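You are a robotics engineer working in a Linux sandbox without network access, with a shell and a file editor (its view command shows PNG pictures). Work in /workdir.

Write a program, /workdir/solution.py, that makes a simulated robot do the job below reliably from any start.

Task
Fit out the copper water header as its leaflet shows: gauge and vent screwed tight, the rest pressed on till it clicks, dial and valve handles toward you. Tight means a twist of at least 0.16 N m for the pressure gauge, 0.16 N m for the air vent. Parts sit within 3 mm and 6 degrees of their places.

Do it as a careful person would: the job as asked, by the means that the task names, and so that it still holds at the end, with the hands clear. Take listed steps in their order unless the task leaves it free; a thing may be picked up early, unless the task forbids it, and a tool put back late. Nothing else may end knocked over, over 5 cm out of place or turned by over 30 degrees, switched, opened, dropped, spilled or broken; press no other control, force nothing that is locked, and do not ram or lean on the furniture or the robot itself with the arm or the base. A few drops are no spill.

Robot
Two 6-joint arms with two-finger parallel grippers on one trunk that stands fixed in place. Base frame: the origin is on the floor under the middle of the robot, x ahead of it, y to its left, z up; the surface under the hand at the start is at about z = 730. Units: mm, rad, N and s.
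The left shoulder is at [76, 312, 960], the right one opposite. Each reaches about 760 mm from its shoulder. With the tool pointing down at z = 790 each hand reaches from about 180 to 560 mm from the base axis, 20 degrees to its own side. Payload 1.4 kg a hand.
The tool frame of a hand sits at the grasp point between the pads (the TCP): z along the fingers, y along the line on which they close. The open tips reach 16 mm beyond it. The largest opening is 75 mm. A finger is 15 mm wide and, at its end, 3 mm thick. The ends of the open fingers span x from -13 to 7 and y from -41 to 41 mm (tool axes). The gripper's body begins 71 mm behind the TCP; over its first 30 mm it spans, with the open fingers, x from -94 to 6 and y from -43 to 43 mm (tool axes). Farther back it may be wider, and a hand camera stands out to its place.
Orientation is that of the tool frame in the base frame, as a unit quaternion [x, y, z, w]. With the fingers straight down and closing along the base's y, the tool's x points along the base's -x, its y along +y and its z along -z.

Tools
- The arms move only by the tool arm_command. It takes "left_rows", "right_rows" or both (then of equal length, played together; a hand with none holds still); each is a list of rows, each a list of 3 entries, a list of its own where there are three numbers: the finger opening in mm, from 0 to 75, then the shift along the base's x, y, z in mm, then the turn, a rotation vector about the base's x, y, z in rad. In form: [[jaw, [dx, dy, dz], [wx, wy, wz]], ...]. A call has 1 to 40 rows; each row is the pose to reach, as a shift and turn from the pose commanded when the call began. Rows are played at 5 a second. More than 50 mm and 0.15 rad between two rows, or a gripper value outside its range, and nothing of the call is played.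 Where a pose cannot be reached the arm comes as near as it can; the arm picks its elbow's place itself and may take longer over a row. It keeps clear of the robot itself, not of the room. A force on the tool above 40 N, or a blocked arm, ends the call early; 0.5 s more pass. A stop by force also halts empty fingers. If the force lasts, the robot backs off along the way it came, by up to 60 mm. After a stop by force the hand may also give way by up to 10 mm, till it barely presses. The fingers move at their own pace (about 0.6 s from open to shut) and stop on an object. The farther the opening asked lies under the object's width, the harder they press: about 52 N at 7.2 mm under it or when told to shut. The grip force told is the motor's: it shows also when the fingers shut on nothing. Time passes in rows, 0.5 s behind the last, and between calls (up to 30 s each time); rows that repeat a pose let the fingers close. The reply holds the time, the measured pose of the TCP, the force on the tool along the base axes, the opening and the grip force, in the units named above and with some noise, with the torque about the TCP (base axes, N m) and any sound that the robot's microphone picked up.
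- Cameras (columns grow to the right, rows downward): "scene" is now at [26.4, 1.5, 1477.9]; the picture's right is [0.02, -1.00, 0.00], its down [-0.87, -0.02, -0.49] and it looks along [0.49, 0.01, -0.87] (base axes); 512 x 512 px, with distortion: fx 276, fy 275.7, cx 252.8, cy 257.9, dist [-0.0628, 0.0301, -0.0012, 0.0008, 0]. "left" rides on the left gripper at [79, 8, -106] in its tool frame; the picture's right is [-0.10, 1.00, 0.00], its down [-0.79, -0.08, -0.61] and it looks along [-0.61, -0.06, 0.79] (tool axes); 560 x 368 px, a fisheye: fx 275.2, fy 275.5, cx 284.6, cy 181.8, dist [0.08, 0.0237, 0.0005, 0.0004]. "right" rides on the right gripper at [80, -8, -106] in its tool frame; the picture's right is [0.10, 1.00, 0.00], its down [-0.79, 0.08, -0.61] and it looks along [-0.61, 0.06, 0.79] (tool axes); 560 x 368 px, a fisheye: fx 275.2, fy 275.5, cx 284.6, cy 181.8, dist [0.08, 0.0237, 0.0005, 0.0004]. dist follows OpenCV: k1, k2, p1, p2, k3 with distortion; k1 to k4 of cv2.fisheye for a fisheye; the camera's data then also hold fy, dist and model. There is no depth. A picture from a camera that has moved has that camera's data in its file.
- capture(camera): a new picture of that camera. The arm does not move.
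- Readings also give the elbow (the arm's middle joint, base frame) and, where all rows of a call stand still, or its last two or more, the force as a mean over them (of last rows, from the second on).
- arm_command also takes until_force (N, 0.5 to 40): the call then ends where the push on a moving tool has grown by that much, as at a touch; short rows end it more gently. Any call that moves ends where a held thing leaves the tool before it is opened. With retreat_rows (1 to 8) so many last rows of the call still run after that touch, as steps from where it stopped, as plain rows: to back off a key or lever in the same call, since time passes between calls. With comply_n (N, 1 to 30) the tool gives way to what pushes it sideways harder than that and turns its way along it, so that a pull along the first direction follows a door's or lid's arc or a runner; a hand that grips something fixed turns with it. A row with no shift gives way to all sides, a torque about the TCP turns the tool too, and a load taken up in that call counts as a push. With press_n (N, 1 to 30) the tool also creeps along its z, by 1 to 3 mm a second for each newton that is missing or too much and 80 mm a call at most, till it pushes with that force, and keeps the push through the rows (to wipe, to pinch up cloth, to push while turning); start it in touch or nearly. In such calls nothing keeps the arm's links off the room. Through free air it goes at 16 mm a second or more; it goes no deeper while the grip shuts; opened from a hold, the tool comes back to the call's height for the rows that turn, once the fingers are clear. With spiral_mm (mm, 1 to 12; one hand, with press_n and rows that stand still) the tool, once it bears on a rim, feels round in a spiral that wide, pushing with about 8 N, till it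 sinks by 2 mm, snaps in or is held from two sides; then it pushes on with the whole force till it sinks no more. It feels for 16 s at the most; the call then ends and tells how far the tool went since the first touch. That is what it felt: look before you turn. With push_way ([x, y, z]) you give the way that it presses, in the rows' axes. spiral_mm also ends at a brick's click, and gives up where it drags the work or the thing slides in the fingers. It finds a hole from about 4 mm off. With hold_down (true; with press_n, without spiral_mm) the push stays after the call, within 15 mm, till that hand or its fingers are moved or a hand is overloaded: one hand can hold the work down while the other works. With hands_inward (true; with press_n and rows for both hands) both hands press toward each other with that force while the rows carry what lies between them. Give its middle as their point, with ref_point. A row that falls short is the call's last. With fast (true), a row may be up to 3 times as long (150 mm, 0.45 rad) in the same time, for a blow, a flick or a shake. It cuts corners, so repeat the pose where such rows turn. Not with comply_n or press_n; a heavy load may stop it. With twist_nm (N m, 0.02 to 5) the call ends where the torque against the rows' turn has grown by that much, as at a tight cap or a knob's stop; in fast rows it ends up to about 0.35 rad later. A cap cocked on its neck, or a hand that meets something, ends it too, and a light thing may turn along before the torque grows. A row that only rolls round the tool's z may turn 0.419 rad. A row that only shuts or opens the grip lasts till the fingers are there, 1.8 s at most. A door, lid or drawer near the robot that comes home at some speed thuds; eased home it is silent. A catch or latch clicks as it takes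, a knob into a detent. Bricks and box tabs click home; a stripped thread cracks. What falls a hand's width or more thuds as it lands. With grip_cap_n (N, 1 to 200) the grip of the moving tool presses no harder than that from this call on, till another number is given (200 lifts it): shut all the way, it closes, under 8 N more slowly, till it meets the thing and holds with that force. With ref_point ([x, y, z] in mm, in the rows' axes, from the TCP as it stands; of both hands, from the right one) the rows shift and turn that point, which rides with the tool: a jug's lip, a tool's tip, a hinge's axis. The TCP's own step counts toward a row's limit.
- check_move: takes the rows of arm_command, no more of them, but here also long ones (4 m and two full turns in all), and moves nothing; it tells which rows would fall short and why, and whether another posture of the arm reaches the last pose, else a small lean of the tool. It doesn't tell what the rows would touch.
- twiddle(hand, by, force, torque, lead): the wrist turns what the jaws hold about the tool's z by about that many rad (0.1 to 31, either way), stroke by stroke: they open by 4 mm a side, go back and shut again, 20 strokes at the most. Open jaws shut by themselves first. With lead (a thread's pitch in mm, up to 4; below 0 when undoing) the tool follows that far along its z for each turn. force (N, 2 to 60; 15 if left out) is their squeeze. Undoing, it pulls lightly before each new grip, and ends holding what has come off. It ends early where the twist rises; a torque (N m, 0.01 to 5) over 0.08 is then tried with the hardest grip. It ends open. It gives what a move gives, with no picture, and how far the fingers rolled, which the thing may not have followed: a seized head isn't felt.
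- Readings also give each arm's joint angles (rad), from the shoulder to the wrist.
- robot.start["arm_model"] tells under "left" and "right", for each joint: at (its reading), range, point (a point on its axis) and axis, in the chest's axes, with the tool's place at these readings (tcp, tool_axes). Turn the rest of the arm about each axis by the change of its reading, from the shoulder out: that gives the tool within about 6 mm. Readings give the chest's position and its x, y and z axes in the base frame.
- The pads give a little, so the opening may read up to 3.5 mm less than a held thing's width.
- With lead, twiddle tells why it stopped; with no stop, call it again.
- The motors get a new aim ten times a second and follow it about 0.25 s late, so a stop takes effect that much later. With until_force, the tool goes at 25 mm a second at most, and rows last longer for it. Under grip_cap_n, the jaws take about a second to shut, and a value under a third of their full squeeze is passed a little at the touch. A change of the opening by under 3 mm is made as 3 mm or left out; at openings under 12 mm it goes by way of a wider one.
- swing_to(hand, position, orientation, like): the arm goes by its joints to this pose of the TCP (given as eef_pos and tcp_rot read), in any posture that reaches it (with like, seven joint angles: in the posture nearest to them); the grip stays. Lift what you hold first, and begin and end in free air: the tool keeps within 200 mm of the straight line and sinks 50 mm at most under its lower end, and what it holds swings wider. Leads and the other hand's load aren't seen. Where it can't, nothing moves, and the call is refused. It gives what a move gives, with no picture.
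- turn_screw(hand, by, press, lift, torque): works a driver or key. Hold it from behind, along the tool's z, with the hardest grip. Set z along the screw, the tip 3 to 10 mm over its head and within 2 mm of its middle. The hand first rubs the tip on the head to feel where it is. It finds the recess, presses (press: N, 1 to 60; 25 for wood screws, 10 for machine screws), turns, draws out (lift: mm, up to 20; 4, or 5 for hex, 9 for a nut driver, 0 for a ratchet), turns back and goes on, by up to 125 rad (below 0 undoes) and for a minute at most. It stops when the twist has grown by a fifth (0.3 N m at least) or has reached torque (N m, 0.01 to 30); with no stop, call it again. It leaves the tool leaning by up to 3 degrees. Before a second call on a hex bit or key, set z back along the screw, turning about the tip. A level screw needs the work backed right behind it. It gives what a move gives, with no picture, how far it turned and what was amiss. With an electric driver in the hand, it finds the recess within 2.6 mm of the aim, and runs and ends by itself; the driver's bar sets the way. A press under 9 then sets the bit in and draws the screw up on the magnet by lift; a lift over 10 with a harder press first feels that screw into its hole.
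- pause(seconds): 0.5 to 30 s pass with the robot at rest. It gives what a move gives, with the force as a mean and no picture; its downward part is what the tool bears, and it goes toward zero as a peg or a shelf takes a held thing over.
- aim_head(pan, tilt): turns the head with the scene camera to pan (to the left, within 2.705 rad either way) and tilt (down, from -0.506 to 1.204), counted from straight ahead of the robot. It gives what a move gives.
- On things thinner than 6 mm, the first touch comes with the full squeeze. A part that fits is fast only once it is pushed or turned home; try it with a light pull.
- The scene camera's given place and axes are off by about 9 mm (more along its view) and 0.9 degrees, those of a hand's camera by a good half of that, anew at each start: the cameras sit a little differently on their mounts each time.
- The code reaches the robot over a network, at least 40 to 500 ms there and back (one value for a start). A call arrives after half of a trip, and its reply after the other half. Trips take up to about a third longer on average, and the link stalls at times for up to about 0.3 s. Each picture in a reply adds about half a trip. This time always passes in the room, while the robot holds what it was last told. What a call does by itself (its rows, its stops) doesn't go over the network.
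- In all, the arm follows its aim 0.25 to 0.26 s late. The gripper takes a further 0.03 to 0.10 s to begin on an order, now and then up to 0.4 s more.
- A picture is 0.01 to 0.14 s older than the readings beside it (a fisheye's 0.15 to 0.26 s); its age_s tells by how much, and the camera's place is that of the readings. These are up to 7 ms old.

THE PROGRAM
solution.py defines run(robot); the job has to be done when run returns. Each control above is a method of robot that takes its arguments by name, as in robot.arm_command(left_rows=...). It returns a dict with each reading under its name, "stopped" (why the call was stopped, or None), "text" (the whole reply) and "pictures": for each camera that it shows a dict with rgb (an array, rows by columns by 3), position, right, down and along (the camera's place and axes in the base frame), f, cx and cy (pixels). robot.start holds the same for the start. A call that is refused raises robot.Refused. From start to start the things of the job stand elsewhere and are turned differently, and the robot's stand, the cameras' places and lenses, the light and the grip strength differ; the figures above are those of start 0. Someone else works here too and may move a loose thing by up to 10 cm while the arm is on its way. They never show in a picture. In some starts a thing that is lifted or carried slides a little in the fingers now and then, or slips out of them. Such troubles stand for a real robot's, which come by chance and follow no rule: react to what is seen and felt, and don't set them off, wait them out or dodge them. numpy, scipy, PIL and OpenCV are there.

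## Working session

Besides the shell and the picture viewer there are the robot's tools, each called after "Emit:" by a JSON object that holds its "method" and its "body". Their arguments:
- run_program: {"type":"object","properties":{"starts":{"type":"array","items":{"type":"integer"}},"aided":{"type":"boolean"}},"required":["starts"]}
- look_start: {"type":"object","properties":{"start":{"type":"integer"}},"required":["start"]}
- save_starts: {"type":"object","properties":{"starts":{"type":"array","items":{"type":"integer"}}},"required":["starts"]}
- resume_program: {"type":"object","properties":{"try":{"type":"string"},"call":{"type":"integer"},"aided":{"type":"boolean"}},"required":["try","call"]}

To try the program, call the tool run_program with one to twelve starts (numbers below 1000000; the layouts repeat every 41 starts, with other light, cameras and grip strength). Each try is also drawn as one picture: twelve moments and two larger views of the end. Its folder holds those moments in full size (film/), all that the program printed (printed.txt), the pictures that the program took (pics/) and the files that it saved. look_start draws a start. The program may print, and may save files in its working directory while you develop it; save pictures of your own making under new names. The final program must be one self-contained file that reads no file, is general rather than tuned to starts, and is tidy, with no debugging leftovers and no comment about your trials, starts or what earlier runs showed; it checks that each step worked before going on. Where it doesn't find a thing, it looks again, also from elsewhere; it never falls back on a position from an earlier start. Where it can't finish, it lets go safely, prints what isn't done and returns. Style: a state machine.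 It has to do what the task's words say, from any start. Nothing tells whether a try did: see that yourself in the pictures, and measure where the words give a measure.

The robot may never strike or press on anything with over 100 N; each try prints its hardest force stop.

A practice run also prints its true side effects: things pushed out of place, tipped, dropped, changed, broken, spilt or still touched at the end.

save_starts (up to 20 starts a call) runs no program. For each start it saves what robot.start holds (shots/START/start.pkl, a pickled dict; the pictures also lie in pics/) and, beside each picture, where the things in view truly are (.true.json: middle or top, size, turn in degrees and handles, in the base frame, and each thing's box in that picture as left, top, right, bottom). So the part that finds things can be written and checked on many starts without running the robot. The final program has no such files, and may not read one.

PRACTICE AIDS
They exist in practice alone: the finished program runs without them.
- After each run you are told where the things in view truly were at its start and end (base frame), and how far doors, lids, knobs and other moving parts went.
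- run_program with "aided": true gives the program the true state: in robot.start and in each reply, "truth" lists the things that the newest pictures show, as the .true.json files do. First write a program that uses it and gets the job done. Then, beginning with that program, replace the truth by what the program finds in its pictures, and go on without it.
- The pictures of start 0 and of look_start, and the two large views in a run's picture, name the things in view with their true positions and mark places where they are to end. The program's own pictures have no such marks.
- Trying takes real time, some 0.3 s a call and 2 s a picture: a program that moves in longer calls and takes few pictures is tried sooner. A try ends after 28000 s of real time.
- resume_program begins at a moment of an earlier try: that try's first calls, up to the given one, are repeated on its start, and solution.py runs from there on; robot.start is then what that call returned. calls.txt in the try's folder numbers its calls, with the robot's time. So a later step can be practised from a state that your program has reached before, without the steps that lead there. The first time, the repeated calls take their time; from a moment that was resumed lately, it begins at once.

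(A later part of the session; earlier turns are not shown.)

```bash
cd /workdir; cat src/j_workplace.py
```

```text
# --------------------------------------------------------------------------
# The workplace: what is known of it, and the looks that keep this up to date.
# --------------------------------------------------------------------------

VALVES = {"orange": (ORANGE, -75), "white": (WHITE, -25), "blue": (BLUE, 75), "red": (RED, 125)}
RACK_HOLES = pose([[x, 285, 6] for x in (-95, -45, 5, 55)])
FIRM = spread_of(0.01, 1e-4)


class Part(Thing):
    """A part of the kit: the materials that give it away, its step on the leaflet and its place on the header.

    It has no pose while it isn't known where it is.  It is seated once it stands on its place, fast once it has
    clicked or is tight, and fitted once it also faces the right way."""

    def __init__(self, name, shape, keys, step, y, z, base=None):
        super().__init__(shape, None)
        self.name, self.kind, self.keys, self.step, self.base = name, kind_of(name.split()[-1]), keys, step, base
        self.place, self.last = pose([0, y, z]) @ spin(EZ, np.pi), None
        self.seated = self.fast = self.fitted = False
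        self.efforts = self.searches = self.presses = 0
        self.turned, self.shunned = 0.0, []

    @property
    def captive(self):
        return self.fast or self.turned > 0

    def lay(self, T, spread):
        """Takes this pose; if it is near one of the part's rests, the part is taken to lie just so on the bench."""
        if self.kind.name == "pipe" and T[2, 2] < -0.5:
            T = T @ pose(2 * self.kind.middle) @ spin(EX, np.pi)
        middle = apply(T, self.kind.middle)
        for rest in self.kind.rests:
            up = rest[2, :3]
            if self.kind.round:
                up = np.append(unit(T[2, :2]) * np.hypot(*up[:2]), up[2])
            rise = BENCH_Z + apply(rest, self.kind.middle)[2] - middle[2]
            if angle_between(up, T[2, :3]) < 5 * DEG and abs(rise) < 2.5:
                T = nudge(rise * EZ, np.cross(T[:3, :3] @ up, EZ), middle) @ T
                spread = np.linalg.inv(np.linalg.inv(spread) + np.diag(np.array([0, 0, 2, 60, 60, 0]) ** 2))
        self.pose, self.spread = T, spread

    def lose(self):
        self.last = self.last if self.pose is None else self.centre
        self.pose, self.seated, self.fitted = None, False, False

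    def motion(self, start, end):
        """The motion from one of its poses to another; a round part's spin about its axis is left out."""
        if not self.kind.round:
            return end @ inv(start)
        middle = apply(start, self.kind.middle)
        swing = unit(np.cross(start[:3, 2], end[:3, 2])) * angle_between(start[:3, 2], end[:3, 2])
        return nudge(apply(end, self.kind.middle) - middle, swing, middle)

    def miss(self, T, goal):
        """The [shift of its lower end, turn] that brings the part from T to a goal."""
        return difference(self.motion(T, goal) @ T, T, T[:3, 3])


def kit():
    """The parts in the order of the leaflet's steps."""
    valves = [Part(c + " valve", valve_shape(key), [key], 3, y, 60) for c, (key, y) in VALVES.items()]
    pipes = [Part(c + " pipe", pipe_shape(key), [key], 4, y, 102, valve)
             for (c, (key, y)), valve in zip(VALVES.items(), valves)]
    return [Part("pressure gauge", gauge_shape(), [BLACK, DIAL], 1, 190, 55),
            Part("air vent", vent_shape(), [BRASS], 1, -190, 55),
            Part("outer stop cap", cap_shape(), [BRASS], 2, -125, 60),
            Part("inner stop cap", cap_shape(), [BRASS], 2, 25, 60)] + valves + pipes


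class Workplace:
    """The header is the anchor: once found it stays put, and the arms' errors take up the rest."""

    def __init__(self, robot):
        self.robot = robot
        self.hands = {side: Hand(robot, side) for side in SIGN}
        self.parts, self.fixed = kit(), [Thing(PLATE, np.eye(4))]
        self.header = self.leaflet = None
        self.hand = self.hands["left"]  # The one that moved last.

    def place(self, part):
        return self.header.pose @ part.place

    def twist(self, part):
        """How far a part has yet to turn about the upright to face as it should."""
        return 0.0 if part.kind.round else wrap(heading(self.place(part)[:3, 0]) - heading(part.pose[:3, 0]))

    def seat(self, part):
        """Notes whether a part stands on its place.

        A thread ends whole turns from where it began, so a dial has to face the right way from the start."""
        x, y, z = part.pose[:3, 3] - self.place(part)[:3, 3]
        part.seated = np.hypot(x, y) < 6 and -5 < z < part.kind.entry - 2 and part.pose[2, 2] > np.cos(8 * DEG)
        if part.kind.threaded and not part.captive and abs(self.twist(part)) > 3.5 * DEG:
            part.seated = False
        if not part.seated:
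            part.fast, part.turned, part.presses = False, 0.0, 0

    def scene(self, without=None):
        held = [hand.part for hand in self.hands.values()]
        return self.fixed + [p for p in self.parts if p.pose is not None and p is not without and p not in held]

    def room(self, without=None, more=()):
        if self.header is None:
            return Room(self.fixed)
        return Room([*self.scene(without)[1:], Thing(OTHER_KIT, self.header.pose), *more], self.header.pose)

    def take(self, side):
        """Parks the arms, all but the one on this side, and gives the hand to work with."""
        for hand in sorted(self.hands.values(), key=lambda h: h.q[0]):
            if hand.side != side and np.abs(hand.q - PARKED).max() > 0.1:
                self.hand = hand
                hand.travel(self.room(), PARKED)
        self.hand = self.hands.get(side, self.hand)
        return self.hand

    def spots(self, room, count=5):
        """Free places on the bench before the header that the arms reach well."""
        x, y = grid(np.arange(-165, -70, 15), np.arange(-260, 241, 20))
        points = apply(self.header.pose, np.stack([x, y, 0 * x + 15], 1))
        free = room.gaps(points, 45.0)
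        strain = np.stack([np.abs(np.linalg.norm((points - shoulder(s))[:, :2], axis=1) - 400) for s in SIGN], 1)
        costs = strain.min(1) + 0.4 * strain.max(1) - 4 * free + 1.5 * np.maximum(-120 - x, 0)
        costs, spots = np.where(free > 0, costs, np.inf), []
        while len(spots) < count and np.isfinite(costs.min()):
            spots.append(points[costs.argmin()] - 15 * EZ)
            costs[np.linalg.norm(points - points[costs.argmin()], axis=1) < 75] = np.inf
        return np.reshape(spots, (-1, 3))

    # ---- the fixed things

    def head_view(self, pan, tilt=0.95):
        self.robot.aim_head(pan=float(pan), tilt=tilt)
        picture = self.robot.capture(camera="scene")["pictures"]["scene"]
        return View(picture, stated_pose(picture), spread_of(6, 0.6 * DEG))

    def spot_header(self, view):
        """The header as a head picture shows it, or None."""
        copper = (view.shares[..., COPPER] > 128).astype(np.uint8)
        count, blobs = cv2.connectedComponents(cv2.dilate(copper, np.ones((7, 7))))
        sizes = np.bincount(blobs[copper > 0], minlength=count)
        for blob in [b for b in np.argsort(-sizes)[:3] if sizes[b] > 150]:
            points = view.on_level(np.argwhere((blobs == blob) & (copper > 0))[:, ::-1], BENCH_Z + 45)[:, :2]
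            middle = points.mean(0)
            across = np.linalg.eigh(np.cov(points.T))[1][:, 0]
            T = pose([*middle, BENCH_Z]) @ spin(EZ, heading(across * np.sign(across @ middle)))
            T = search(lambda poses, k: view.match(HEADER, poses, 7, 8 / (k + 1)), T, T[:3, 3],
                       spread_of([10, 30, 0.01], [1e-4, 1e-4, 2 * DEG], T))[0]
            header = Thing(HEADER, T, spread_of([20, 20, 0.01], [1e-4, 1e-4, 3 * DEG]))
            refine([view], [header], [header, view], (3, 2, 2))
            share, area = view.agreement([header], header)
            if share > 0.6 and area > 9000:
                return header
        return None

    def anchor(self, header, view):
        """Settles the header and its surroundings; the leaflet stands somewhere behind it."""
        header.spread = FIRM
        x, y, yaw = grid(np.arange(100, 300, 15), np.arange(-280, 260, 15), np.arange(-20, 21, 5) * DEG)
        poses = header.pose @ pose(np.stack([x, y, 0 * x], 1)) @ spin(EZ, yaw)
        self.header, self.leaflet = header, Thing(LEAFLET, poses[view.match(LEAFLET, poses, 24, 10).argmax()])
        self.fixed += [header, Thing(TIMBER, header.pose), self.leaflet]
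        self.fit_leaflet([view], (8, 5, 3, 2))

    def fit_leaflet(self, views, reaches):
        self.leaflet.spread = spread_of([12, 12, 0.01], [1e-4, 1e-4, 4 * DEG])
        refine(views, self.scene(), [self.leaflet], reaches)
        self.leaflet.spread = None

    # ---- looks with a hand's camera

    def look(self, hand, target=None, strained=False):
        """Takes a picture and corrects the arm, the held part and the loose parts in sight by it.

        A strained arm bends, so nothing is learnt about it then."""
        view, scene = hand.view(), self.scene()
        view.spread = view.spread + strained * spread_of(3, 0.8 * DEG)
        sighted = [p for p in scene if p in self.parts and view.lens.inside(view.pixels(p.centre), -30)]
        sighted.sort(key=lambda p: (p is not target, np.linalg.norm(p.centre - view.eye)))
        loose = [p for p in sighted if not p.fitted][:4]
        expected = [thing.pose for thing in [view] + loose]

        def score(poses, k):
            return sum(view.match(t.shape, expected[0] @ inv(poses) @ t.pose, 8, 9 / (k + 1))
                       for t in [self.header, *sighted])

        for wide in (np.trace(view.spread[3:, 3:]) > (1.2 * DEG) ** 2, True):
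            for thing, T in zip([view] + loose, expected):
                thing.pose = T
            if wide:
                view.expect([])
                view.pose = search(score, view.pose, view.centre, 1.5 * view.spread + spread_of(2, DEG), 200, 7, 8)[0]
            spreads = refine([view], scene, [view] + loose, (7, 4, 3, 2, 2), expected)
            sure, length = np.array([support(view, scene, t) for t in [self.header] + sighted[:1]]).T
            view.sure = sure @ length / (length.sum() + 1)
            if wide or view.sure > 0.55:
                break
        if view.sure < 0.3:
            for thing, T in zip([view] + loose, expected):
                thing.pose = T
        else:
            for part, spread in zip(loose, spreads[1:]):
                part.spread = spread + spread_of(0.5, 0.5 * DEG)
            if not strained:
                hand.arm.learn(hand.q, view.pose @ inv(hand.mount), spreads[0])
        if hand.part:
            self.fit_load(hand, view, scene)
        if view.sure > 0.4 or target:
            self.confirm([p for p in sighted if p is target or not p.seated], view, target)
        return view

    def fit_load(self, hand, view, scene):
        """Finds how the held part sits in the fingers; it may have slid along the pads or swung between them."""
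        part, tool, view.riders = hand.part, view.pose @ inv(hand.mount), view.riders[:1]
        lever = np.eye(6)
        lever[:3, 3:] = np.cross(apply(tool @ inv(hand.taken), part.shape.centre) - tool[:3, 3], np.eye(3))

        def fit(start, expected, slide, swing):
            own = spread_of(0.01, [1e-4, 1e-4, 3 * DEG], expected)
            load = Thing(part.shape, start, lever @ spread_of([slide, 0.4, slide], [DEG, swing, DEG], tool) @ lever.T + own)
            refine([view], scene + [load], [load], (4, 3, 2, 2), [expected])
            return support(view, scene + [load], load)[0], load.pose

        def cover(poses, k):
            """Counts pixels, not the part's area: else a pose farther off would always fit as well."""
            far = np.linalg.norm(apply(poses, part.shape.centre) - view.eye, axis=1)
            return view.match(part.shape, poses, 3.5, 4 / (k + 1)) * (140 / far) ** 2

        sure, T = fit(tool @ inv(hand.grasp), tool @ inv(hand.taken), 0.8, 1.5 * DEG)
        if sure < 0.6:
            view.expect(scene)
            wide = spread_of([5, 0.5, 5], [2 * DEG, 12 * DEG, 2 * DEG], tool) + spread_of(0.01, [1e-4, 1e-4, 8 * DEG], T)
            slid = search(cover, T, tool[:3, 3], wide, pull=3)[0]
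            surer, slid = fit(slid, slid, 3, 6 * DEG)
            if surer > max(sure + 0.2, 0.55) and cover(np.array([T, slid]), 4).argmax():
                sure, T, hand.taken = surer, slid, inv(slid) @ tool
        part.pose, hand.grasp, hand.sure = T, inv(T) @ tool, sure

    def confirm(self, parts, view, target):
        """Parts that the picture doesn't show where they were are looked for nearby."""
        scene, gone = self.scene(), []
        for part in parts:
            share, area = view.agreement(scene, part)
            if part is target and not part.captive:
                gone += [part] * bool(area > 250 and share + support(view, scene, part)[0] < 1.05)
            elif area > 400 and share < 0.25 and np.linalg.norm(part.centre - view.eye) < 400:
                gone.append(part)
        for part in gone:
            part.lose()
        for part in gone:
            self.find(part, [view], part.last, 130)

    def vantage(self, hand, room, target, distance, used, frontal):
        """The cost and the posture of the best look at a point, from above or from the front; used eyes are shunned."""
        arm, ahead = hand.arm, heading(target - shoulder(hand.side))
        azimuth, tilt, roll, aim, far = grid(ahead + np.arange(-3, 4) * 0.35, np.arange(-30, 41, 10) * DEG,
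                                             [-1.2, -0.6, 0, 0.6, 1.2], np.array([16, 28]) * DEG, [0.85, 1, 1.25])
        T = tool_axes(azimuth, tilt, roll)
        ray = (T[:, :3, :3] @ np.stack([-np.sin(aim), 0 * aim, np.cos(aim)], 1)[..., None])[..., 0]
        eye = target - ray * (far * distance)[:, None]
        T[:, :3, 3] = eye - T[:, :3, :3] @ hand.mount[:3, 3]
        q, ok = arm.solve(T)
        cost = (2 + 6 * frontal) * angle_between(ray, frontal * self.header.pose[:3, 0] - EZ) ** 2
        cost += 3 * np.abs(far - 1) + 0.5 * np.abs(roll) + 0.02 / np.abs(ok)
        cost += 0.3 * np.abs(azimuth - ahead) + 0.3 * np.abs(q - hand.q).max(1)
        cost += sum(3 * np.exp(-(angle_between(eye - target, e - target) / 0.4) ** 2) for e in used)
        k = np.flatnonzero((ok > 0.05) & (T[:, 2, 3] > BENCH_Z + 100))
        k = k[np.argsort(cost[k])[:300]]
        k = k[room.clearance(arm, q[k], OPEN) > 22] if len(k) else k
        for i in k[:30]:
            if cast(self.fixed, eye[i], ray[i:i + 1])[0][0] > far[i] * distance - 30:
                return cost[i], q[i]
        return np.inf, None

    def look_at(self, target, used=(), sides=tuple(SIGN), distance=290.0, frontal=False):
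        """The views, one or none, of a point by whichever hand can look at it best."""
        room = self.room()
        options = {side: self.vantage(self.hands[side], room, target, distance, used, frontal) for side in sides}
        side = min(sides, key=lambda s: options[s][0] + frontal * (s != self.hand.side))
        if options[side][1] is None:
            return []
        hand = self.take(side)
        hand.travel(room, options[side][1], OPEN)
        return [self.look(hand)]

    def sweep(self, used=()):
        """Views of the whole bench round the header."""
        views = []
        for side, sign in SIGN.items():
            for x, y in ((0, 60), (-140, 90), (-140, 270), (90, 270), (110, 90)):
                views += self.look_at(apply(self.header.pose, [x, sign * y, 15]), used, (side,) if x == 0 else tuple(SIGN))
        return views

    # ---- finding loose parts

    def homes(self, part):
        """Poses in which a part is held upright: on its place, if it was last seen there, and in the pipes' rack."""
        place, homes = self.place(part), []
        if part.last is not None and np.linalg.norm(part.last - apply(place, part.shape.centre)) < 30:
            rise, twist = grid(np.linspace(0, part.kind.entry / 2, 3), circle(1 if part.kind.round else 12))
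            homes.append(pose(np.outer(rise, EZ)) @ place @ spin(EZ, twist))
        return homes + [self.header.pose @ RACK_HOLES] * (part.kind.name == "pipe")

    def clues(self, part, views, near, radius):
        """The part's homes, and a few points near which the pictures show its materials."""
        x, y = np.arange(BENCH_LOW[0] - 12, 270, 6.0), np.arange(BENCH_LOW[1] - 12, 380, 6.0)
        found = []
        for height, trust in ((15, 1.0), (45, 0.8), (70, 0.6)):
            points = apply(self.header.pose, np.stack(grid(x, y, [height]), 1))
            total, weight = np.zeros(len(points)), 1.0
            for view in views:
                local = apply(inv(view.pose), points)
                votes = [view.votes(local, key, 7) for key in part.keys]
                _, seen, far = votes[0]
                closeness = np.minimum(300 / far, 1.5) * seen
                total, weight = total + closeness * sum(np.maximum(v[0] + 0.3, 0) for v in votes), weight + closeness
            total = total / weight * (near is None or np.linalg.norm((points - near)[:, :2], axis=1) < radius)
            peaks = total == cv2.dilate(total.reshape(len(x), len(y)), np.ones((7, 7))).ravel()
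            found += [(total[i] * trust, points[i]) for i in np.flatnonzero(peaks & (total > 0.05))]
        clues = []
        for _, point in sorted(found, key=lambda f: -f[0]):
            if all(np.linalg.norm((point - c)[:2]) > 30 for c in clues):
                clues.append(point)
        return [apply(poses, part.kind.middle).mean(0) for poses in self.homes(part)] + clues[:5]

    def guesses(self, part, clue, odd):
        """Groups of poses to try near a clue: the part's usual rests, or any odd way of lying."""
        shape, kind = part.shape, part.kind
        if odd:
            groups = np.split(pose(R=Rotation.random(480, 1).as_matrix()), 4)
        else:
            groups = [half for rest in kind.rests for half in np.array_split(kind.turned(rest, 20), 2) if len(half)]
        shifts = pose(np.stack(grid(*[np.arange(-2, 3) * (11 if odd else 9)] * 2, [0]), 1) + [*clue[:2], BENCH_Z])
        for i, T in enumerate(groups):
            lowest = apply(T, shape.surface(5)[0])[..., 2].min(1)
            rise = -lowest if i < 3 else np.maximum(14 - lowest, clue[2] - BENCH_Z - apply(T, shape.centre)[:, 2])
            T = pose(-apply(T, shape.centre) * [1, 1, 0] + np.outer(rise * odd, EZ)) @ T
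            yield (shifts[:, None] @ T).reshape(-1, 4, 4)
        for poses in self.homes(part):
            if not odd and np.linalg.norm(apply(poses, kind.middle) - clue, axis=1).min() < 60:
                yield poses

    def polish(self, part, views, room, T, spread):
        """The part fitted to the pictures from a first guess, and its score."""
        shape, scene = part.shape, self.scene(part)
        points, homes = shape.surface(7)[0], np.vstack([self.place(part)[None], *self.homes(part)])[:, :3, 3]

        def score(poses, k):
            p = apply(poses, points)
            gap = np.minimum(room.gaps(p, 0.0), p[..., 2] - BENCH_Z).min(1)
            gap = gap * (np.linalg.norm(poses[:, None, :3, 3] - homes, axis=2).min(1) > 6)
            votes = sum(v.match(shape, poses, 5 if k < 3 else 3.5, 4 / (k + 1)) for v in views)
            return votes / len(views) - 25 * np.maximum(np.abs(gap - 0.5) - 2, 0)

        thing = Thing(shape, search(score, T, apply(T, shape.centre), spread, 70, 5, 2)[0], spread)
        thing.spread = refine(views, scene + [thing], [thing], (3, 2, 2))[0] + spread_of(1, 1.5 * DEG)
        return score(thing.pose[None], 6)[0], thing

    def find(self, part, views, near=None, radius=170.0):
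        """Looks for a lost part in some pictures, anywhere or near a point, and tells whether it is there."""
        scene, room, options = self.scene(), self.room(), []
        flat, loose = spread_of([4, 4, 0.4], np.array([1, 1, 8]) * DEG), spread_of(4, 12 * DEG)
        for view in views:
            view.expect(scene)
        for clue in self.clues(part, views, near, radius):
            seeing = [v for v in views if v.votes(apply(inv(v.pose), clue[None]), 0, 7)[1][0]
                      and v.lens.inside(v.pixels(clue), 15) and lookup(v.shares, v.pixels(clue), ROBOT) < 0.5]
            seeing = sorted(seeing, key=lambda v: np.linalg.norm(v.eye - clue))[:3]

            def best_of(groups, count):
                scores = [sum(v.match(part.shape, poses, 8, 4) for v in seeing) for poses in groups]
                ranked = sorted(zip(scores, groups), key=lambda pair: -pair[0].max())
                return [poses[s.argmax()] for s, poses in ranked[:count] if s.max() > 0]

            def quality(thing):
                edges = np.array([support(v, scene + [thing], thing) for v in seeing])
                faces = np.array([v.agreement(scene + [thing], thing) for v in seeing])
                return min(edges.prod(1).sum() / (edges[:, 1].sum() + 10), faces.prod(1).sum() / (faces[:, 1].sum() + 50))

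            starts = best_of(list(self.guesses(part, clue, False)), 4) if seeing else []
            if not starts:
                continue
            value, thing = max((self.polish(part, seeing, room, T, flat) for T in starts), key=lambda fit: fit[0])
            starts = [thing.pose]
            if quality(thing) < 0.8:
                starts += best_of(list(self.guesses(part, clue, True)), 3)
            fits = [self.polish(part, seeing, room, T, loose) for T in starts]
            value, thing = max(fits + [(1.04 * value, thing)], key=lambda fit: fit[0])
            options.append((quality(thing), thing))
            if options[-1][0] > 0.75:
                break
        for view in views:
            view.expect(None)
        best, thing = max(options, key=lambda option: option[0], default=(0, None))
        if best > 0.5:
            part.lay(thing.pose, thing.spread)
            self.seat(part)
        return part.pose is not None
```

```bash
cd /workdir; cat src/i_hands.py src/c_things.py
```

```text
# --------------------------------------------------------------------------
# A hand: its moves, its grip and its camera.
# --------------------------------------------------------------------------

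PARKED = np.array([-1.65, -0.1, 1.75, 1.3, np.pi / 2, 0.0])
NO_LOAD = np.empty((0, 4))
TOUCH, BUMP, PRESS_LIMIT = 7.0, 11.0, 33.0  # N upward on the tool
FLEX = 0.35  # mm that the reading sinks beyond the tool for each N


class Trouble(Exception):
    """A step didn't work out; the text tells how."""


class Hand:
    """Poses here are true ones, as far as the arm's geometry is known, unless they are called readings.

    The aim is the reading at which the arm would be free of strain."""

    def __init__(self, robot, side):
        self.robot, self.side, self.arm = robot, side, Arm(side)
        self.q = self.part = self.grasp = self.taken = None
        self.clicked, self.sure = False, 0.0
        self.read(robot.start)
        self.aim, self.jaw = self.reading, min(self.width, OPEN)
        mount = inv(self.reading) @ stated_pose(robot.start["pictures"][side])
        self.fingers = Thing(finger_shape(self.width), inv(mount), spread_of(4.5, 0.4 * DEG))

    def read(self, reply):
        side, before = self.side, self.q
        axes = forward(side, np.delete(reply[side + "_joint angles"], 2))[:3, :3]
        self.reading = pose(reply[side + "_eef_pos"], axes)
        self.q = inverse(side, self.reading)[0]
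        self.width = reply[side + "_grip_width"]
        self.force, self.moment = np.array(reply[side + "_force"]), np.array(reply[side + "_moment"])
        self.clicked |= any(sound in str(reply.get("heard")) for sound in ("snap", "click"))
        if before is not None:
            self.arm.moved(np.abs(self.q - before).max())

    @property
    def tool(self):
        return self.arm.tool(self.q)

    @property
    def level(self):
        """The height that the tool would read if it bore no load."""
        return self.reading[2, 3] + FLEX * self.force[2]

    @property
    def mount(self):
        return inv(self.fingers.pose)

    @property
    def held(self):
        """The pose of the part in the fingers."""
        return self.tool @ inv(self.grasp)

    @property
    def load(self):
        return self.part.kind.load(self.grasp) if self.part else NO_LOAD

    # ---- rows

    def play(self, readings, **options):
        """Sends the aim through these readings; tells whether it got to the last one without a stop."""
        readings = np.vstack([line(a, b, 46, 0.14) for a, b in zip([self.aim, *readings], readings)])
        while len(readings):
            moves = difference(readings[:40], self.aim, self.aim[:3, 3])
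            count = max(1, int(np.cumprod(np.linalg.norm(moves[:, 3:], axis=1) < 2.6).sum()))
            rows = [[float(self.jaw), m[:3].tolist(), m[3:].tolist()] for m in moves[:count]]
            reply = self.robot.arm_command(**{self.side + "_rows": rows}, **options)
            self.read(reply)
            self.aim, readings = readings[count - 1], readings[count:]
            stopped = reply["stopped"] or any("out of reach" in key for key in reply)
            if stopped:
                strain = lag(self.side, self.q, self.reading[:3, 3], self.force, self.moment)
                self.aim = forward(self.side, self.q - strain)
            if self.part and self.jaw == 0 and self.width < 6:
                part, self.part = self.part, None
                part.pose = self.held
                part.lose()
                raise Trouble("the %s slipped out of the fingers" % part.name)
            if stopped:
                return False
        return True

    def run(self, readings):
        if not self.play(np.array(readings)):
            raise Trouble("the %s hand was stopped" % self.side)

    def readings_for(self, poses):
        q, room = self.arm.solve(poses)
        if room.min() < -0.01:
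            raise Trouble("a pose is out of the %s arm's reach" % self.side)
        return forward(self.side, q)

    def grip(self, jaw):
        self.jaw = jaw
        self.play(np.array([self.aim] * 2))

    # ---- moves through free air

    def glide(self, goal, step=12.0):
        """Goes straight to a pose, so many mm a row."""
        self.aim = self.reading
        self.run(self.readings_for(np.array([*line(self.tool, goal, step, step / 200), goal])))
        if abs(self.force[2]) > BUMP:
            raise Trouble("the %s hand met something" % self.side)

    def settle(self, goal, tolerance, step=12.0):
        """Glides on, against the joints' friction, till the readings put the tool at the goal."""
        for _ in range(5):
            self.glide(goal, step)
            miss = goal[:3, 3] - self.tool[:3, 3]
            if np.linalg.norm(miss * [1, 1, 0.7]) < tolerance:
                break

    def travel(self, room, goal, jaw=None):
        """Goes to a posture, or a pose, by a free way, and sets the opening on it."""
        q = goal if goal.ndim == 1 else inverse(self.side, self.readings_for(goal))[0]
        jaw = self.jaw if jaw is None else jaw
        opening = self.width if self.part else max(jaw, self.jaw)
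        for margin in (18, 9, 4):
            corners = plan_path(self.arm, room, self.q, q, opening, self.load, margin)
            if corners:
                break
        else:
            raise Trouble("no free way was found for the %s arm" % self.side)
        legs = [between(self.side, a, b, 22 if self.part else 36) for a, b in zip([self.q] + corners, corners)]
        self.jaw, self.aim = jaw, self.reading
        self.run(forward(self.side, np.vstack(legs + [q] * 2)))

    def way_out(self, room, start, jaw):
        """The best straight way, up to 45 mm long, on which the open fingers leave a pose or come to it."""
        back, front, steps = -start[:3, 2], start[:3, 0], np.array([7, 15, 28, 45])
        ways = unit(np.array([back + EZ, back, EZ, back + front, EZ + front / 2, EZ - front / 2]))
        q, ok = self.arm.solve(pose(ways[:, None] * steps[:, None]) @ start)
        gaps = np.minimum.accumulate(np.where(ok > 0.01, room.clearance(self.arm, q, jaw), -99), 1)[:, 2:]
        way, length = np.unravel_index(np.argmax(np.minimum(gaps, 3) + [0, 1.5]), gaps.shape)
        return ways[way] * steps[2 + length]

    def headroom(self, room):
        """How far the hand itself can sink."""
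        q, ok = self.arm.solve(pose(np.outer(-np.arange(2, 300, 2), EZ)) @ self.tool)
        return 2 * np.cumprod((ok > 0) & (room.clearance(self.arm, q, self.width) > 1)).sum()

    # ---- moves in touch with something

    def push(self, move, centre=None):
        """Moves the aim by a [shift, turn], wherever the tool has got to."""
        centre = self.aim[:3, 3] if centre is None else centre + self.reading[:3, 3] - self.tool[:3, 3]
        self.run([nudge(move[:3], move[3:], centre) @ self.aim] * 2)

    def relax(self):
        self.play(np.array([*line(self.aim, self.reading, 8, 0.05), self.reading]))

    def sink(self, depth, step=4.0, touch=np.inf):
        """Lowers the tool on its plumb line by a depth, or till it bears a force; tells whether it bears that."""
        start, count = self.tool, max(1, int(np.ceil(depth / step)))
        for _ in range(count):
            if self.force[2] > touch or self.clicked:
                return True
            drift = difference(start, self.tool, self.tool[:3, 3])
            self.push(np.array([*np.clip(0.8 * drift[:2], -1.2, 1.2), -depth / count, *(0.5 * drift[3:])]))
        return self.force[2] > touch or self.clicked

    def dither(self, radius):
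        """Rubs the tool round in a widening spiral and comes back to its middle."""
        share = np.sqrt(np.arange(1, 25) / 24)
        shifts = radius * share[:, None] * (turn(np.outer(6 * np.pi * share, EZ)) @ EX)
        self.run([*(pose(shifts) @ self.aim), self.aim])

    def bear_down(self, plumb, point, force):
        """Pushes straight down at a point with this force, while the tool keeps to a reading's plumb line.

        The wrist is far softer than the arm: a mere shift of the aim would push sideways too."""
        q = inverse(self.side, raised(plumb, self.level - FLEX * force - plumb[2, 3]))[0]
        strain = lag(self.side, q, point, force * EZ)
        aims = q - strain * np.array([[1, 1, 1, share, share, share] for share in np.linspace(1, 0, 9)])
        free = (np.minimum(aims - JOINT_LOW, JOINT_HIGH - aims).min(1) > 0.03) & (body_gap(self.side, aims, 30) > 8)
        aim = forward(self.side, aims[free.argmax() if free.any() else -1])
        return self.play(np.array([*line(self.aim, aim, 12, 0.06), aim]))

    def press(self, point, way):
        """Pushes down at a point, harder and harder, till something clicks or the tool has gone a way."""
        plumb, point = self.reading, point + self.reading[:3, 3] - self.tool[:3, 3]
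        floor, force = self.level - way, 6.0
        for _ in range(18):
            force = min(max(self.force[2] + 2.5, force + 1.5), PRESS_LIMIT)
            if self.clicked or self.level < floor or not self.bear_down(plumb, point, force):
                break
        for force in (max(self.force[2] / 2, 4), 3, 0):
            self.bear_down(plumb, point, force)
        return self.clicked

    def stroke(self, poses, torque=None):
        """Runs through the poses of a stroke; tells whether it ended before the torque had grown by so much."""
        readings = self.readings_for(poses)[[*range(len(poses)), -1]]
        if torque:
            return self.play(readings, twist_nm=torque)
        self.run(readings)
        return True

    # ---- the camera

    def view(self):
        """A new picture at the pose that the readings give it; open fingers tell how the camera sits."""
        view = View(self.robot.capture(camera=self.side)["pictures"][self.side], np.eye(4))
        fingers = self.fingers
        fingers.shape = finger_shape(round(self.width, 1))
        if not self.part and self.width > 55 and fingers.spread[0, 0] > 0.02:
            reaches = (24, 16, 10, 6, 3, 2, 2) if fingers.spread[0, 0] > 4 else (3, 2)
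            fingers.spread = refine([view], [fingers], [fingers], reaches)[0] + spread_of(0.1, 0.03 * DEG)
        view.pose, view.spread, view.pivot = self.tool @ self.mount, self.arm.doubt(self.q), fingers.pose[:3, 3]
        view.riders = [Thing(fingers.shape, fingers.pose)]
        if self.part:
            view.riders.append(Thing(self.part.shape, fingers.pose @ inv(self.grasp)))
        return view
# --------------------------------------------------------------------------
# The kit.  A part's frame sits at its lower end, z along it, x toward its handle or dial.
# The header's frame sits on the bench under its middle, y toward the gauge's end.
# --------------------------------------------------------------------------

BENCH_Z = 730.0
STUB_TOP, SOCKET_TOP = 81.0, 65.0


def collet(material):
    return [Cone(0, 1, 12.9, 12.9, material, ends=((8.2, BORE), None)), Cone(1, 5.5, 13, 13, BLACK)]


def threaded_foot():
    return [Cone(0, 11, 5.6, 5.6, BRASS), hexagon(11, 23, 18, BRASS)]


def valve_shape(colour):
    return Shape(collet(colour) + [
        Cone(5.5, 22, 12.9, 12.9, colour), Cone(22, 42, 12.6, 12.6, BRASS),
        Cone(42, 64, 12.9, 12.9, colour, ends=(None, (8.2, BORE))),
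        Cone(12, 18.5, 3, 3, BRASS, pose([0, 0, 32], frame_along(EX, EZ))),
        rounded_box((18, 23), (-5, 5), (16, 48), 1.3, colour)])


def pipe_shape(colour):
    return Shape([Cone(0, 90, 7.7, 7.7, colour, ends=((5.7, BORE), (5.7, BORE)))])


def cap_shape():
    return Shape(collet(BRASS) + [Cone(5.5, 26.8, 12.9, 12.9, BRASS), Cone(26.8, 30, 12.9, 10, BRASS)])


def vent_shape():
    return Shape(threaded_foot() + [Cone(23, 26, 13, 15.8, BRASS), Cone(26, 60, 15.8, 15.8, BRASS),
                                    Cone(60, 63, 15.8, 13, BRASS), Cone(63, 72, 4.6, 4.6, RED)])


def gauge_shape():
    case = pose([0, 0, 51], frame_along(EX, EZ))
    return Shape(threaded_foot() + [
        Cone(23, 29, 5, 5, BRASS), Cone(-11, -9.5, 22.3, 23.8, BLACK, case), Cone(-9.5, 9.5, 23.8, 23.8, BLACK, case),
        Cone(9.5, 11, 23.8, 22.5, BLACK, case, (None, (21.9, DIAL)))])


def header_shape():
    solids = [Cone(-213, 213, 14.1, 14.1, COPPER, pose([0, 0, 33.1], frame_along(EY)))]
    for y in range(-125, 126, 50):
        at = pose([0, y, 0])
        solids += [Cone(38, 53, 10.4, 10.4, COPPER, at), Cone(53, 55, 10.4, 8.4, COPPER, at),
                   Cone(55, STUB_TOP - 1, 7.7, 7.7, COPPER, at), Cone(STUB_TOP - 1, STUB_TOP, 7.7, 6.7, COPPER, at)]
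    for side in (1, -1):
        solids += [Cone(38, SOCKET_TOP, 11.9, 11.9, BRASS, pose([0, 190 * side, 0]), (None, (6.5, BORE))),
                   rounded_box((-20, 20), (158 * side - 7.2, 158 * side + 7.2), (12, 49.7), 1.5, BLACK)]
    return Shape(solids)


HEADER = header_shape()
TIMBER = Shape([box((-30, 30), (-225, 225), (0, 14), WOOD), box((-125, 84), (265, 305), (0, 28), WOOD),
                box((-125, 84), (-305, -265), (0, 28), WOOD)])
LEAFLET = Shape([Block([[x + d, y, z] for x, z in ((0, 3), (143, 263)) for y in (-210, 210) for d in (0, 1)], PAPER)])
OTHER_KIT = Shape([box((-118, -92), (392, 418), (0, 15), OTHER), box((-48, -22), (392, 418), (0, 15), OTHER),
                   box((50, 100), (386, 409), (0, 31), OTHER), box((-165, 140), (460, 820), (0, 62), OTHER),
                   Block([[x, y, z] for x, z in ((195, 0), (338, 265), (390, 0)) for y in (370, 795)], OTHER)])
BENCH_LOW, BENCH_HIGH = np.array([-222.0, -350.0]), np.array([480.0, 868.0])
PLATE = Shape([box((-100, 156), (-436, 436), (790, 860), ROBOT)])
```

```bash
cd /workdir; cat src/f_fitting.py src/b_shapes.py
```

```text
# --------------------------------------------------------------------------
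# Fitting shapes to pictures
# --------------------------------------------------------------------------

def lookup(maps, pixels, channels):
    """Bilinear values, from 0 to 1, of 8-bit maps (rows, columns, channels) at pixels."""
    h, w = maps.shape[:2]
    u, v = np.clip(pixels[..., 0], 0, w - 1.001), np.clip(pixels[..., 1], 0, h - 1.001)
    i, j = v.astype(int), u.astype(int)
    a, b = v - i, u - j
    return ((1 - a) * ((1 - b) * maps[i, j, channels] + b * maps[i, j + 1, channels])
            + a * ((1 - b) * maps[i + 1, j, channels] + b * maps[i + 1, j + 1, channels])) / 255


class View:
    """A picture: each pixel's share of each material, and the pose of the camera that took it.

    Riders are things that move with the camera, posed in its frame; it turns about its pivot when refined."""

    ACROSS = np.array([-2.5, -1.5, -0.4, 0.4, 1.5, 2.5])

    def __init__(self, picture, T, spread=None, pivot=(0, 0, 0)):
        self.lens, self.shares = Lens(picture), material_shares(picture["rgb"])
        self.pose, self.spread, self.pivot, self.riders = T, spread, pivot, []
        self.expect(None)

    @property
    def eye(self):
        return self.pose[:3, 3]

    @property
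    def centre(self):
        return apply(self.pose, self.pivot)

    def pixels(self, points):
        return self.lens.pixels((points - self.eye) @ self.pose[:3, :3])

    def rays(self, pixels):
        return self.lens.rays(pixels) @ self.pose[:3, :3].T

    def on_level(self, pixels, z):
        rays = self.rays(pixels)
        return self.eye + rays * ((z - self.eye[2]) / np.minimum(rays[..., 2:], -1e-3))

    def cast(self, scene, rays):
        return cast(list(scene) + [Thing(r.shape, self.pose @ r.pose) for r in self.riders], self.eye, rays)

    def expect(self, scene):
        """From now on, what this scene (or nothing) hides or explains gets no vote."""
        self._votes, self._bar = {}, (255 - self.shares[..., ROBOT]) // 5 * 2
        self._depth = np.full(self._bar.shape, 1e4, np.float16)
        if scene is not None:
            depth, material = (a.repeat(2, 0).repeat(2, 1) for a in self.render(scene, 2)[1:3])
            (h, w), kit = self._bar.shape, np.where(material > ROBOT, material, ROBOT)[..., None]
            known = np.take_along_axis(self.shares, kit[:h, :w], 2)[..., 0] * (material[:h, :w] > ROBOT)
            self._bar, self._depth = np.maximum(self._bar, known), np.minimum(depth[:h, :w] + 8, self._depth)

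    def votes(self, points, materials, blur):
        """How much the picture speaks for (+) or against (-) these materials at points in the camera's frame."""
        far = np.sqrt(np.einsum("...i,...i->...", points, points))
        blur = int(np.clip(np.rint(2 * np.log2(blur * self.lens.focal[0] / far.ravel()[::7].mean())), -2, 7))
        if blur not in self._votes:
            votes = cv2.GaussianBlur(self.shares.astype(np.int16) - self._bar[..., None], (0, 0), 2 ** (blur / 2))
            self._votes[blur] = (votes >> 1).astype(np.int8)
        pixels = self.lens.pixels(points)
        u, v = (np.clip(pixels[..., i] + 0.5, 0, self.lens.size[i] - 1).astype(int) for i in (0, 1))
        seen = (np.abs(u - pixels[..., 0]) + np.abs(v - pixels[..., 1]) < 1.5) & (far < self._depth[v, u])
        return self._votes[blur][v, u, materials] * (seen / np.float32(127)), seen, far

    def match(self, shape, poses, step, blur):
        """For many poses of a shape, the votes summed over the area (mm2) that it would show."""
        points, normals, materials = shape.surface(step)
        sums = []
        for T in np.array_split(inv(self.pose) @ poses, len(poses) * len(points) // 60000 + 1):
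            R = np.swapaxes(T[:, :3, :3], 1, 2).astype(np.float32)
            p, n = points.astype(np.float32) @ R + T[:, None, :3, 3].astype(np.float32), normals.astype(np.float32) @ R
            votes, _, far = self.votes(p, materials, blur)
            sums.append((votes * np.maximum(-np.einsum("ijk,ijk->ij", p, n), 0) / far).sum(1))
        return np.concatenate(sums) * step ** 2

    def render(self, scene, stride=1, window=None):
        """Pixels, and the depth, material and index of what the scene shows there."""
        low, high = window if window is not None else ((0, 0), self.lens.size)
        pixels = np.stack(np.meshgrid(np.arange(low[0], high[0], stride), np.arange(low[1], high[1], stride)), -1)
        seen = self.cast(scene, self.rays(pixels.reshape(-1, 2)))
        return (pixels, *(a.reshape(pixels.shape[:2]) for a in seen))

    def agreement(self, scene, thing):
        """The share of a thing's visible pixels that show its material, and the area (mm2) that they cover."""
        px = self.pixels(apply(thing.pose, thing.shape.surface(6)[0]))
        low, high = np.maximum(px.min(0) - 4, 0).astype(int), np.minimum(px.max(0) + 5, self.lens.size).astype(int)
        if (high <= low).any():
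            return 0.0, 0.0
        stride = 1 + int((high - low).max() / 100)
        pixels, depth, material, index = self.render(scene, stride, (low, high))
        own = index == scene.index(thing)
        shares = self.shares[pixels[own][:, 1], pixels[own][:, 0]] / 255
        free = 1 - shares[:, ROBOT]
        area = (free * (depth[own] * stride / self.lens.focal[0]) ** 2).sum()
        return shares[np.arange(len(shares)), material[own]].sum() / (free.sum() + 1e-6), area

    def contour(self, scene, things):
        """Where the things' materials should change: points, owners, pixels, normals and the materials across."""
        points, tangents, owners = [], [], []
        for i, thing in enumerate(things):
            eye = apply(inv(thing.pose), self.eye)
            pixel = np.linalg.norm(thing.shape.centres - eye, axis=1).mean() / self.lens.focal[0]
            p, t = thing.shape.outline(eye, (2 + thing.shape.radius / 150) * pixel)
            points.append(apply(thing.pose, p))
            tangents.append(t @ thing.pose[:3, :3].T)
            owners.append(np.full(len(p), i))
        points, tangents, owners = map(np.concatenate, (points, tangents, owners))
        k = np.flatnonzero(self.lens.inside(self.pixels(points), 4))
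        k = k[self.cast(scene, unit(points[k] - self.eye))[0] > np.linalg.norm(points[k] - self.eye, axis=1) - 1.5]
        pixels = self.pixels(points[k])
        normals = unit(self.pixels(points[k] + 0.2 * tangents[k]) - pixels)[:, ::-1] * [1, -1]
        across = pixels[:, None] + normals[:, None] * self.ACROSS[:, None]
        labels = self.cast(scene, self.rays(across.reshape(-1, 2)))[1].reshape(len(k), len(self.ACROSS))
        keep = labels[:, 2] != labels[:, 3]
        return points[k[keep]], owners[k[keep]], pixels[keep], normals[keep], labels[keep]

    def edges(self, pixels, normals, labels, reach):
        """How far along their normals the picture has the contour points' edges, and how surely."""
        steps = np.arange(-reach - 2.5, reach + 3)
        line = pixels[:, None] + normals[:, None] * steps[:, None]
        own = np.where(labels[:, 2] >= 0, labels[:, 2], labels[:, 3])
        robot = lookup(self.shares, line, ROBOT) * (labels != ROBOT).all(1)[:, None]

        def share(label):
            material = np.where(label >= 0, label, own)[:, None]
            value = lookup(self.shares, line, material)
            return np.where(label[:, None] >= 0, value + robot * (material == BLACK), np.clip(1 - robot - value, 0, 1))

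        profile = [share(labels[:, k]) for k in range(6)]
        shifts = np.arange(-reach, reach + 1)
        both = [sum(profile[k][:, k:k + len(shifts)] for k in half) / 3 for half in ((0, 1, 2), (3, 4, 5))]
        score = both[0] * both[1] * self.lens.inside(line[:, 2:2 + len(shifts)], 2)
        best = np.argmax(score * np.exp(-0.5 * (shifts / (1.2 * reach)) ** 2), 1)
        rows = np.arange(len(pixels))
        near = rows[:, None], best[:, None] + np.arange(1, 5)
        before, after = profile[2][near], profile[3][near]
        thick = (labels[:, 1] == labels[:, 2]) & (labels[:, 3] == labels[:, 4])
        ramp = before / (before + after + 1e-6)
        offset = shifts[best] + np.where(thick, ramp.sum(1) - 2, ramp[:, 1:3].sum(1) - 1)
        return offset, np.clip(2 * score[rows, best] - 0.5, 0, 1) * np.where(thick, 1, 0.4)


def support(view, scene, thing):
    """The share of a thing's visible contour that lies on an edge of the picture, and that contour's length."""
    _, _, pixels, normals, labels = view.contour(scene, [thing])
    offset, sure = view.edges(pixels, normals, labels, 2)
    clear = (labels[:, 1] == labels[:, 2]) & (labels[:, 3] == labels[:, 4]) & (labels != ROBOT).all(1)
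    clear &= lookup(view.shares, pixels, ROBOT) < 0.2
    return (np.minimum(2 * sure, 1) * (np.abs(offset) < 1.5))[clear].sum() / (clear.sum() + 1), clear.sum()


def refine(views, scene, free, reaches=(5, 3, 2, 2), expected=None):
    """Moves the free things and views till the contours lie on the pictures' edges; gives their new spreads.

    Each is drawn toward its expected pose (the present one, if left out) as its spread says."""
    expected = expected or [f.pose for f in free]
    prior = block_diag(*(np.linalg.inv(f.spread) for f in free))
    for reach in reaches:
        rows, offsets, weights = [], [], []
        for view in views:
            things = [t for t in scene if t in free or (view in free and t.spread is not None)]
            points, owners, pixels, normals, labels = view.contour(scene, things)
            offset, sure = view.edges(pixels, normals, labels, reach)
            slope = np.stack([((view.pixels(points + 0.1 * e) - pixels) * normals).sum(1) / 0.1 for e in np.eye(3)], 1)
            J = np.zeros((len(points), len(free), 6))
            for i, f in enumerate(free):
                if f is view or f in things:
                    sign = -1 if f is view else (owners == things.index(f))[:, None]
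                    J[:, i] = sign * np.hstack([slope, np.cross(points - f.centre, slope)])
            rows.append(J.reshape(len(points), len(prior)))
            offsets.append(offset)
            weights.append(sure)
        J, r, w = map(np.concatenate, (rows, offsets, weights))
        off = np.concatenate([difference(f.pose, T, apply(T @ inv(f.pose), f.centre)) for f, T in zip(free, expected)])
        step = np.zeros(len(prior))
        for scale in (reach, reach / 2, max(reach / 4, 0.7), max(reach / 6, 0.5)):
            weighted = J.T * (0.5 * w / (1 + ((r - J @ step) / scale) ** 2) ** 2)
            information = weighted @ J + prior
            step = np.linalg.solve(information, weighted @ r - prior @ off)
        for f, move in zip(free, step.reshape(-1, 6)):
            f.pose = rigid(nudge(move[:3], move[3:], f.centre) @ f.pose)
    spread = np.linalg.inv(information)
    return [spread[i:i + 6, i:i + 6] for i in range(0, len(prior), 6)]


def search(score, T, centre, spread, count=160, rounds=5, pull=0.0):
    """Cross-entropy search round the pose T: the pose with the best score(poses, round), and that score."""
    rng, root = np.random.default_rng(0), np.linalg.cholesky(spread)
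    best = mean = np.zeros(6)
    shape = np.eye(6)
    for k in range(rounds):
        tries = np.vstack([best, mean, mean + rng.normal(size=(count, 6)) @ shape.T])
        moves = tries @ root.T
        poses = nudge(moves[:, :3], moves[:, 3:], centre) @ T
        values = score(poses, k) - pull * (tries ** 2).sum(1)
        elite = tries[np.argsort(-values)[:max(8, count // 10)]]
        best, mean = elite[0], elite.mean(0)
        shape = np.linalg.cholesky(0.7 * np.cov(elite.T) + 0.3 * shape @ shape.T)
    return poses[values.argmax()], values.max()
# --------------------------------------------------------------------------
# Shapes: every thing is a union of cones and convex blocks, each of one material.
# --------------------------------------------------------------------------

OTHER, WOOD, PAPER, ROBOT, COPPER, BRASS, BLACK, RED, BLUE, WHITE, BORE = range(11)
ORANGE, DIAL, MATERIALS = COPPER, WHITE, 11  # Look-alikes count as one material.


class Cone:
    """A cut cone from z0 to z1 of its frame; its ends may show a disc of another material."""

    def __init__(self, z0, z1, r0, r1, material, frame=np.eye(4), ends=(None, None)):
        self.frame = frame @ pose([0, 0, z0])
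        self.back = inv(self.frame)
        self.h, self.r0, self.r1, self.material, self.ends = z1 - z0, r0, r1, material, ends
        self.centre = apply(self.frame, [0, 0, self.h / 2])
        self.radius = np.hypot(self.h / 2, max(r0, r1))

    def cast(self, eye, rays):
        e, d = apply(self.back, eye), rays @ self.frame[:3, :3]
        k = (self.r1 - self.r0) / self.h
        re = self.r0 + k * e[2]
        a = d[:, 0] ** 2 + d[:, 1] ** 2 - (k * d[:, 2]) ** 2
        b = e[0] * d[:, 0] + e[1] * d[:, 1] - re * k * d[:, 2]
        disc = b * b - a * (e[0] ** 2 + e[1] ** 2 - re * re)
        t = (-b - np.sqrt(np.maximum(disc, 0))) / np.where(np.abs(a) < 1e-9, 1e-9, a)
        z = e[2] + t * d[:, 2]
        depth = np.where((disc > 0) & (t > 0) & (z >= 0) & (z <= self.h), t, np.inf)
        material = np.full(len(rays), self.material)
        if not 0 <= e[2] <= self.h:
            z, r, end = (0, self.r0, self.ends[0]) if e[2] < 0 else (self.h, self.r1, self.ends[1])
            t = (z - e[2]) / np.where(np.abs(d[:, 2]) < 1e-9, 1e-9, d[:, 2])
            rho = np.hypot(e[0] + t * d[:, 0], e[1] + t * d[:, 1])
            hit = (t > 0) & (rho <= r)
            depth[hit] = t[hit]
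            if end:
                material[hit & (rho < end[0])] = end[1]
        return depth, material

    def outline(self, eye, step):
        """Points on the rims and flanks as seen from eye, with their tangents."""
        e, points, tangents = apply(self.back, eye), [], []
        rims = [(0, self.r0), (self.h, self.r1)]
        rims += [(z, end[0]) for z, end in zip((0, self.h), self.ends) if end]
        for z, r in rims:
            a = np.linspace(0, 2 * np.pi, max(8, int(2 * np.pi * r / step)), endpoint=False)
            points.append(np.stack([r * np.cos(a), r * np.sin(a), 0 * a + z], 1))
            tangents.append(np.stack([-np.sin(a), np.cos(a), 0 * a], 1))
        k = (self.r1 - self.r0) / self.h
        c = (self.r0 + k * e[2]) / (np.hypot(e[0], e[1]) + 1e-9)
        if abs(c) < 1:
            n = max(1, int(self.h / step))
            z = (np.arange(n) + 0.5) * self.h / n
            for a in heading(e) + np.arccos(c) * np.array([1, -1]):
                r = self.r0 + k * z
                points.append(np.stack([r * np.cos(a), r * np.sin(a), z], 1))
                tangents.append(np.tile(unit(np.array([k * np.cos(a), k * np.sin(a), 1])), (n, 1)))
        return apply(self.frame, np.vstack(points)), np.vstack(tangents) @ self.frame[:3, :3].T

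    def distance(self, points):
        p = points @ self.back[:3, :3].T.astype(points.dtype) + self.back[:3, 3].astype(points.dtype)
        a = np.hypot(p[..., 0], p[..., 1]) - max(self.r0, self.r1)
        b = np.abs(p[..., 2] - self.h / 2) - self.h / 2
        return np.hypot(np.maximum(a, 0), np.maximum(b, 0)) + np.minimum(np.maximum(a, b), 0)

    def surface(self, step):
        """Points all over the surface, with their normals and materials."""
        points, normals, materials = [], [], []
        n = max(1, round(self.h / step))
        rings = [(z, self.r0 + (self.r1 - self.r0) * z / self.h, 0, None) for z in (np.arange(n) + 0.5) * self.h / n]
        for z, r, side, end in ((0, self.r0, -1, self.ends[0]), (self.h, self.r1, 1, self.ends[1])):
            rings += [(z, rho, side, end) for rho in np.arange(r - step / 3, 0, -step)]
        for z, r, side, end in rings:
            a = np.linspace(0, 2 * np.pi, max(3, round(2 * np.pi * r / step)), endpoint=False) + z
            out = np.stack([np.cos(a), np.sin(a), 0 * a], 1)
            points.append(out * r + z * EZ)
            normals.append(0 * out + side * EZ if side else out)
            materials += [end[1] if end and r < end[0] else self.material] * len(a)
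        return apply(self.frame, np.vstack(points)), np.vstack(normals) @ self.frame[:3, :3].T, np.array(materials)


class Block:
    """The convex hull of some corners."""

    def __init__(self, corners, material):
        self.corners, self.material = np.asarray(corners, float), material
        hull = ConvexHull(self.corners)
        self.faces = self.corners[hull.simplices], hull.equations[:, :3]
        self.planes = np.unique(hull.equations.round(6), axis=0)
        self.edges = [[self.corners[v] for v in face if v in hull.simplices[j]]
                      for i, face in enumerate(hull.simplices) for j in hull.neighbors[i]
                      if j > i and hull.equations[i, :3] @ hull.equations[j, :3] < 0.9999]
        self.centre = (self.corners.min(0) + self.corners.max(0)) / 2
        self.radius = np.linalg.norm(self.corners - self.centre, axis=1).max()

    def cast(self, eye, rays):
        slope = rays @ self.planes[:, :3].T
        t = -(self.planes[:, :3] @ eye + self.planes[:, 3]) / np.where(np.abs(slope) < 1e-9, 1e-9, slope)
        near = np.where(slope <= -1e-9, t, -np.inf).max(1)
        far = np.where(slope > -1e-9, t, np.inf).min(1)
        return np.where((near < far) & (near > 0), near, np.inf), np.full(len(rays), self.material)

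    def outline(self, eye, step):
        points, tangents = [], []
        for a, b in self.edges:
            n = max(1, int(np.linalg.norm(b - a) / step))
            points.append(a + (b - a) * ((np.arange(n) + 0.5) / n)[:, None])
            tangents.append(np.tile(unit(b - a), (n, 1)))
        return np.vstack(points), np.vstack(tangents)

    def distance(self, points):
        planes = self.planes.astype(points.dtype)
        return (points @ planes[:, :3].T + planes[:, 3]).max(-1)

    def surface(self, step):
        points, normals, rng = [], [], np.random.default_rng(0)
        for (a, b, c), normal in zip(*self.faces):
            n = max(1, round(np.linalg.norm(np.cross(b - a, c - a)) / 2 / step ** 2))
            points.append(rng.dirichlet([1, 1, 1], n) @ np.array([a, b, c]))
            normals.append(np.tile(normal, (n, 1)))
        points = np.vstack(points)
        return points, np.vstack(normals), np.full(len(points), self.material)


def box(x, y, z, material):
    return Block(np.stack(grid(x, y, z), 1), material)


def rounded_box(x, y, z, r, material):
    """A box whose edges are cut back by r."""
    inner = [(lo + r, hi - r) for lo, hi in (x, y, z)]
    return Block(np.vstack([np.stack(grid(*inner[:i], side, *inner[i + 1:]), 1)
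                            for i, side in enumerate((x, y, z))]), material)


def hexagon(z0, z1, flats, material):
    a, z = grid(np.arange(6) * 60 * DEG, (z0, z1))
    r = flats / np.sqrt(3)
    return Block(np.stack([r * np.cos(a), r * np.sin(a), z], 1), material)


class Shape:
    """A rigid union of cones and blocks."""

    def __init__(self, solids):
        self.solids = solids
        self.centres = np.array([s.centre for s in solids])
        self.radii = np.array([s.radius for s in solids])
        self.centre = (self.centres.min(0) + self.centres.max(0)) / 2
        self.radius = (np.linalg.norm(self.centres - self.centre, axis=1) + self.radii).max()
        self._surfaces = {}

    def distance(self, points):
        return np.min([s.distance(points) for s in self.solids], 0)

    def surface(self, step):
        """Points on the outside, about step apart, with their normals and materials."""
        if step not in self._surfaces:
            p, n, m = (np.concatenate(a) for a in zip(*(s.surface(step) for s in self.solids)))
            outside = self.distance(p + 1.5 * n) > 0
            self._surfaces[step] = p[outside], n[outside], m[outside]
        return self._surfaces[step]

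    def outline(self, eye, step):
        return tuple(np.vstack(a) for a in zip(*(s.outline(eye, step) for s in self.solids)))


class Thing:
    """A shape at a pose, with the covariance of that pose about the shape's centre."""

    def __init__(self, shape, T, spread=None):
        self.shape, self.pose, self.spread = shape, T, spread

    @property
    def centre(self):
        return apply(self.pose, self.shape.centre)


def cast(scene, eye, rays):
    """Depth, material and index of the first of the scene's things that each ray meets."""
    depth = np.full(len(rays), np.inf)
    material, index = np.full(len(rays), -1), np.full(len(rays), -1)

    def pointing_at(centre, radius, e, d):
        reach = (centre - e) @ (centre - e) - radius ** 2
        return np.flatnonzero(d @ (centre - e) > np.sqrt(reach)) if reach > 0 else np.arange(len(d))

    for i, thing in enumerate(scene):
        some = pointing_at(thing.centre, thing.shape.radius, eye, rays)
        if not len(some):
            continue
        e, d = apply(inv(thing.pose), eye), rays[some] @ thing.pose[:3, :3]
        for solid in thing.shape.solids:
            few = pointing_at(solid.centre, solid.radius, e, d)
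            if len(few):
                t, m = solid.cast(e, d[few])
                nearer = t < depth[some[few]]
                at = some[few[nearer]]
                depth[at], material[at], index[at] = t[nearer], m[nearer], i
    return depth, material, index
```

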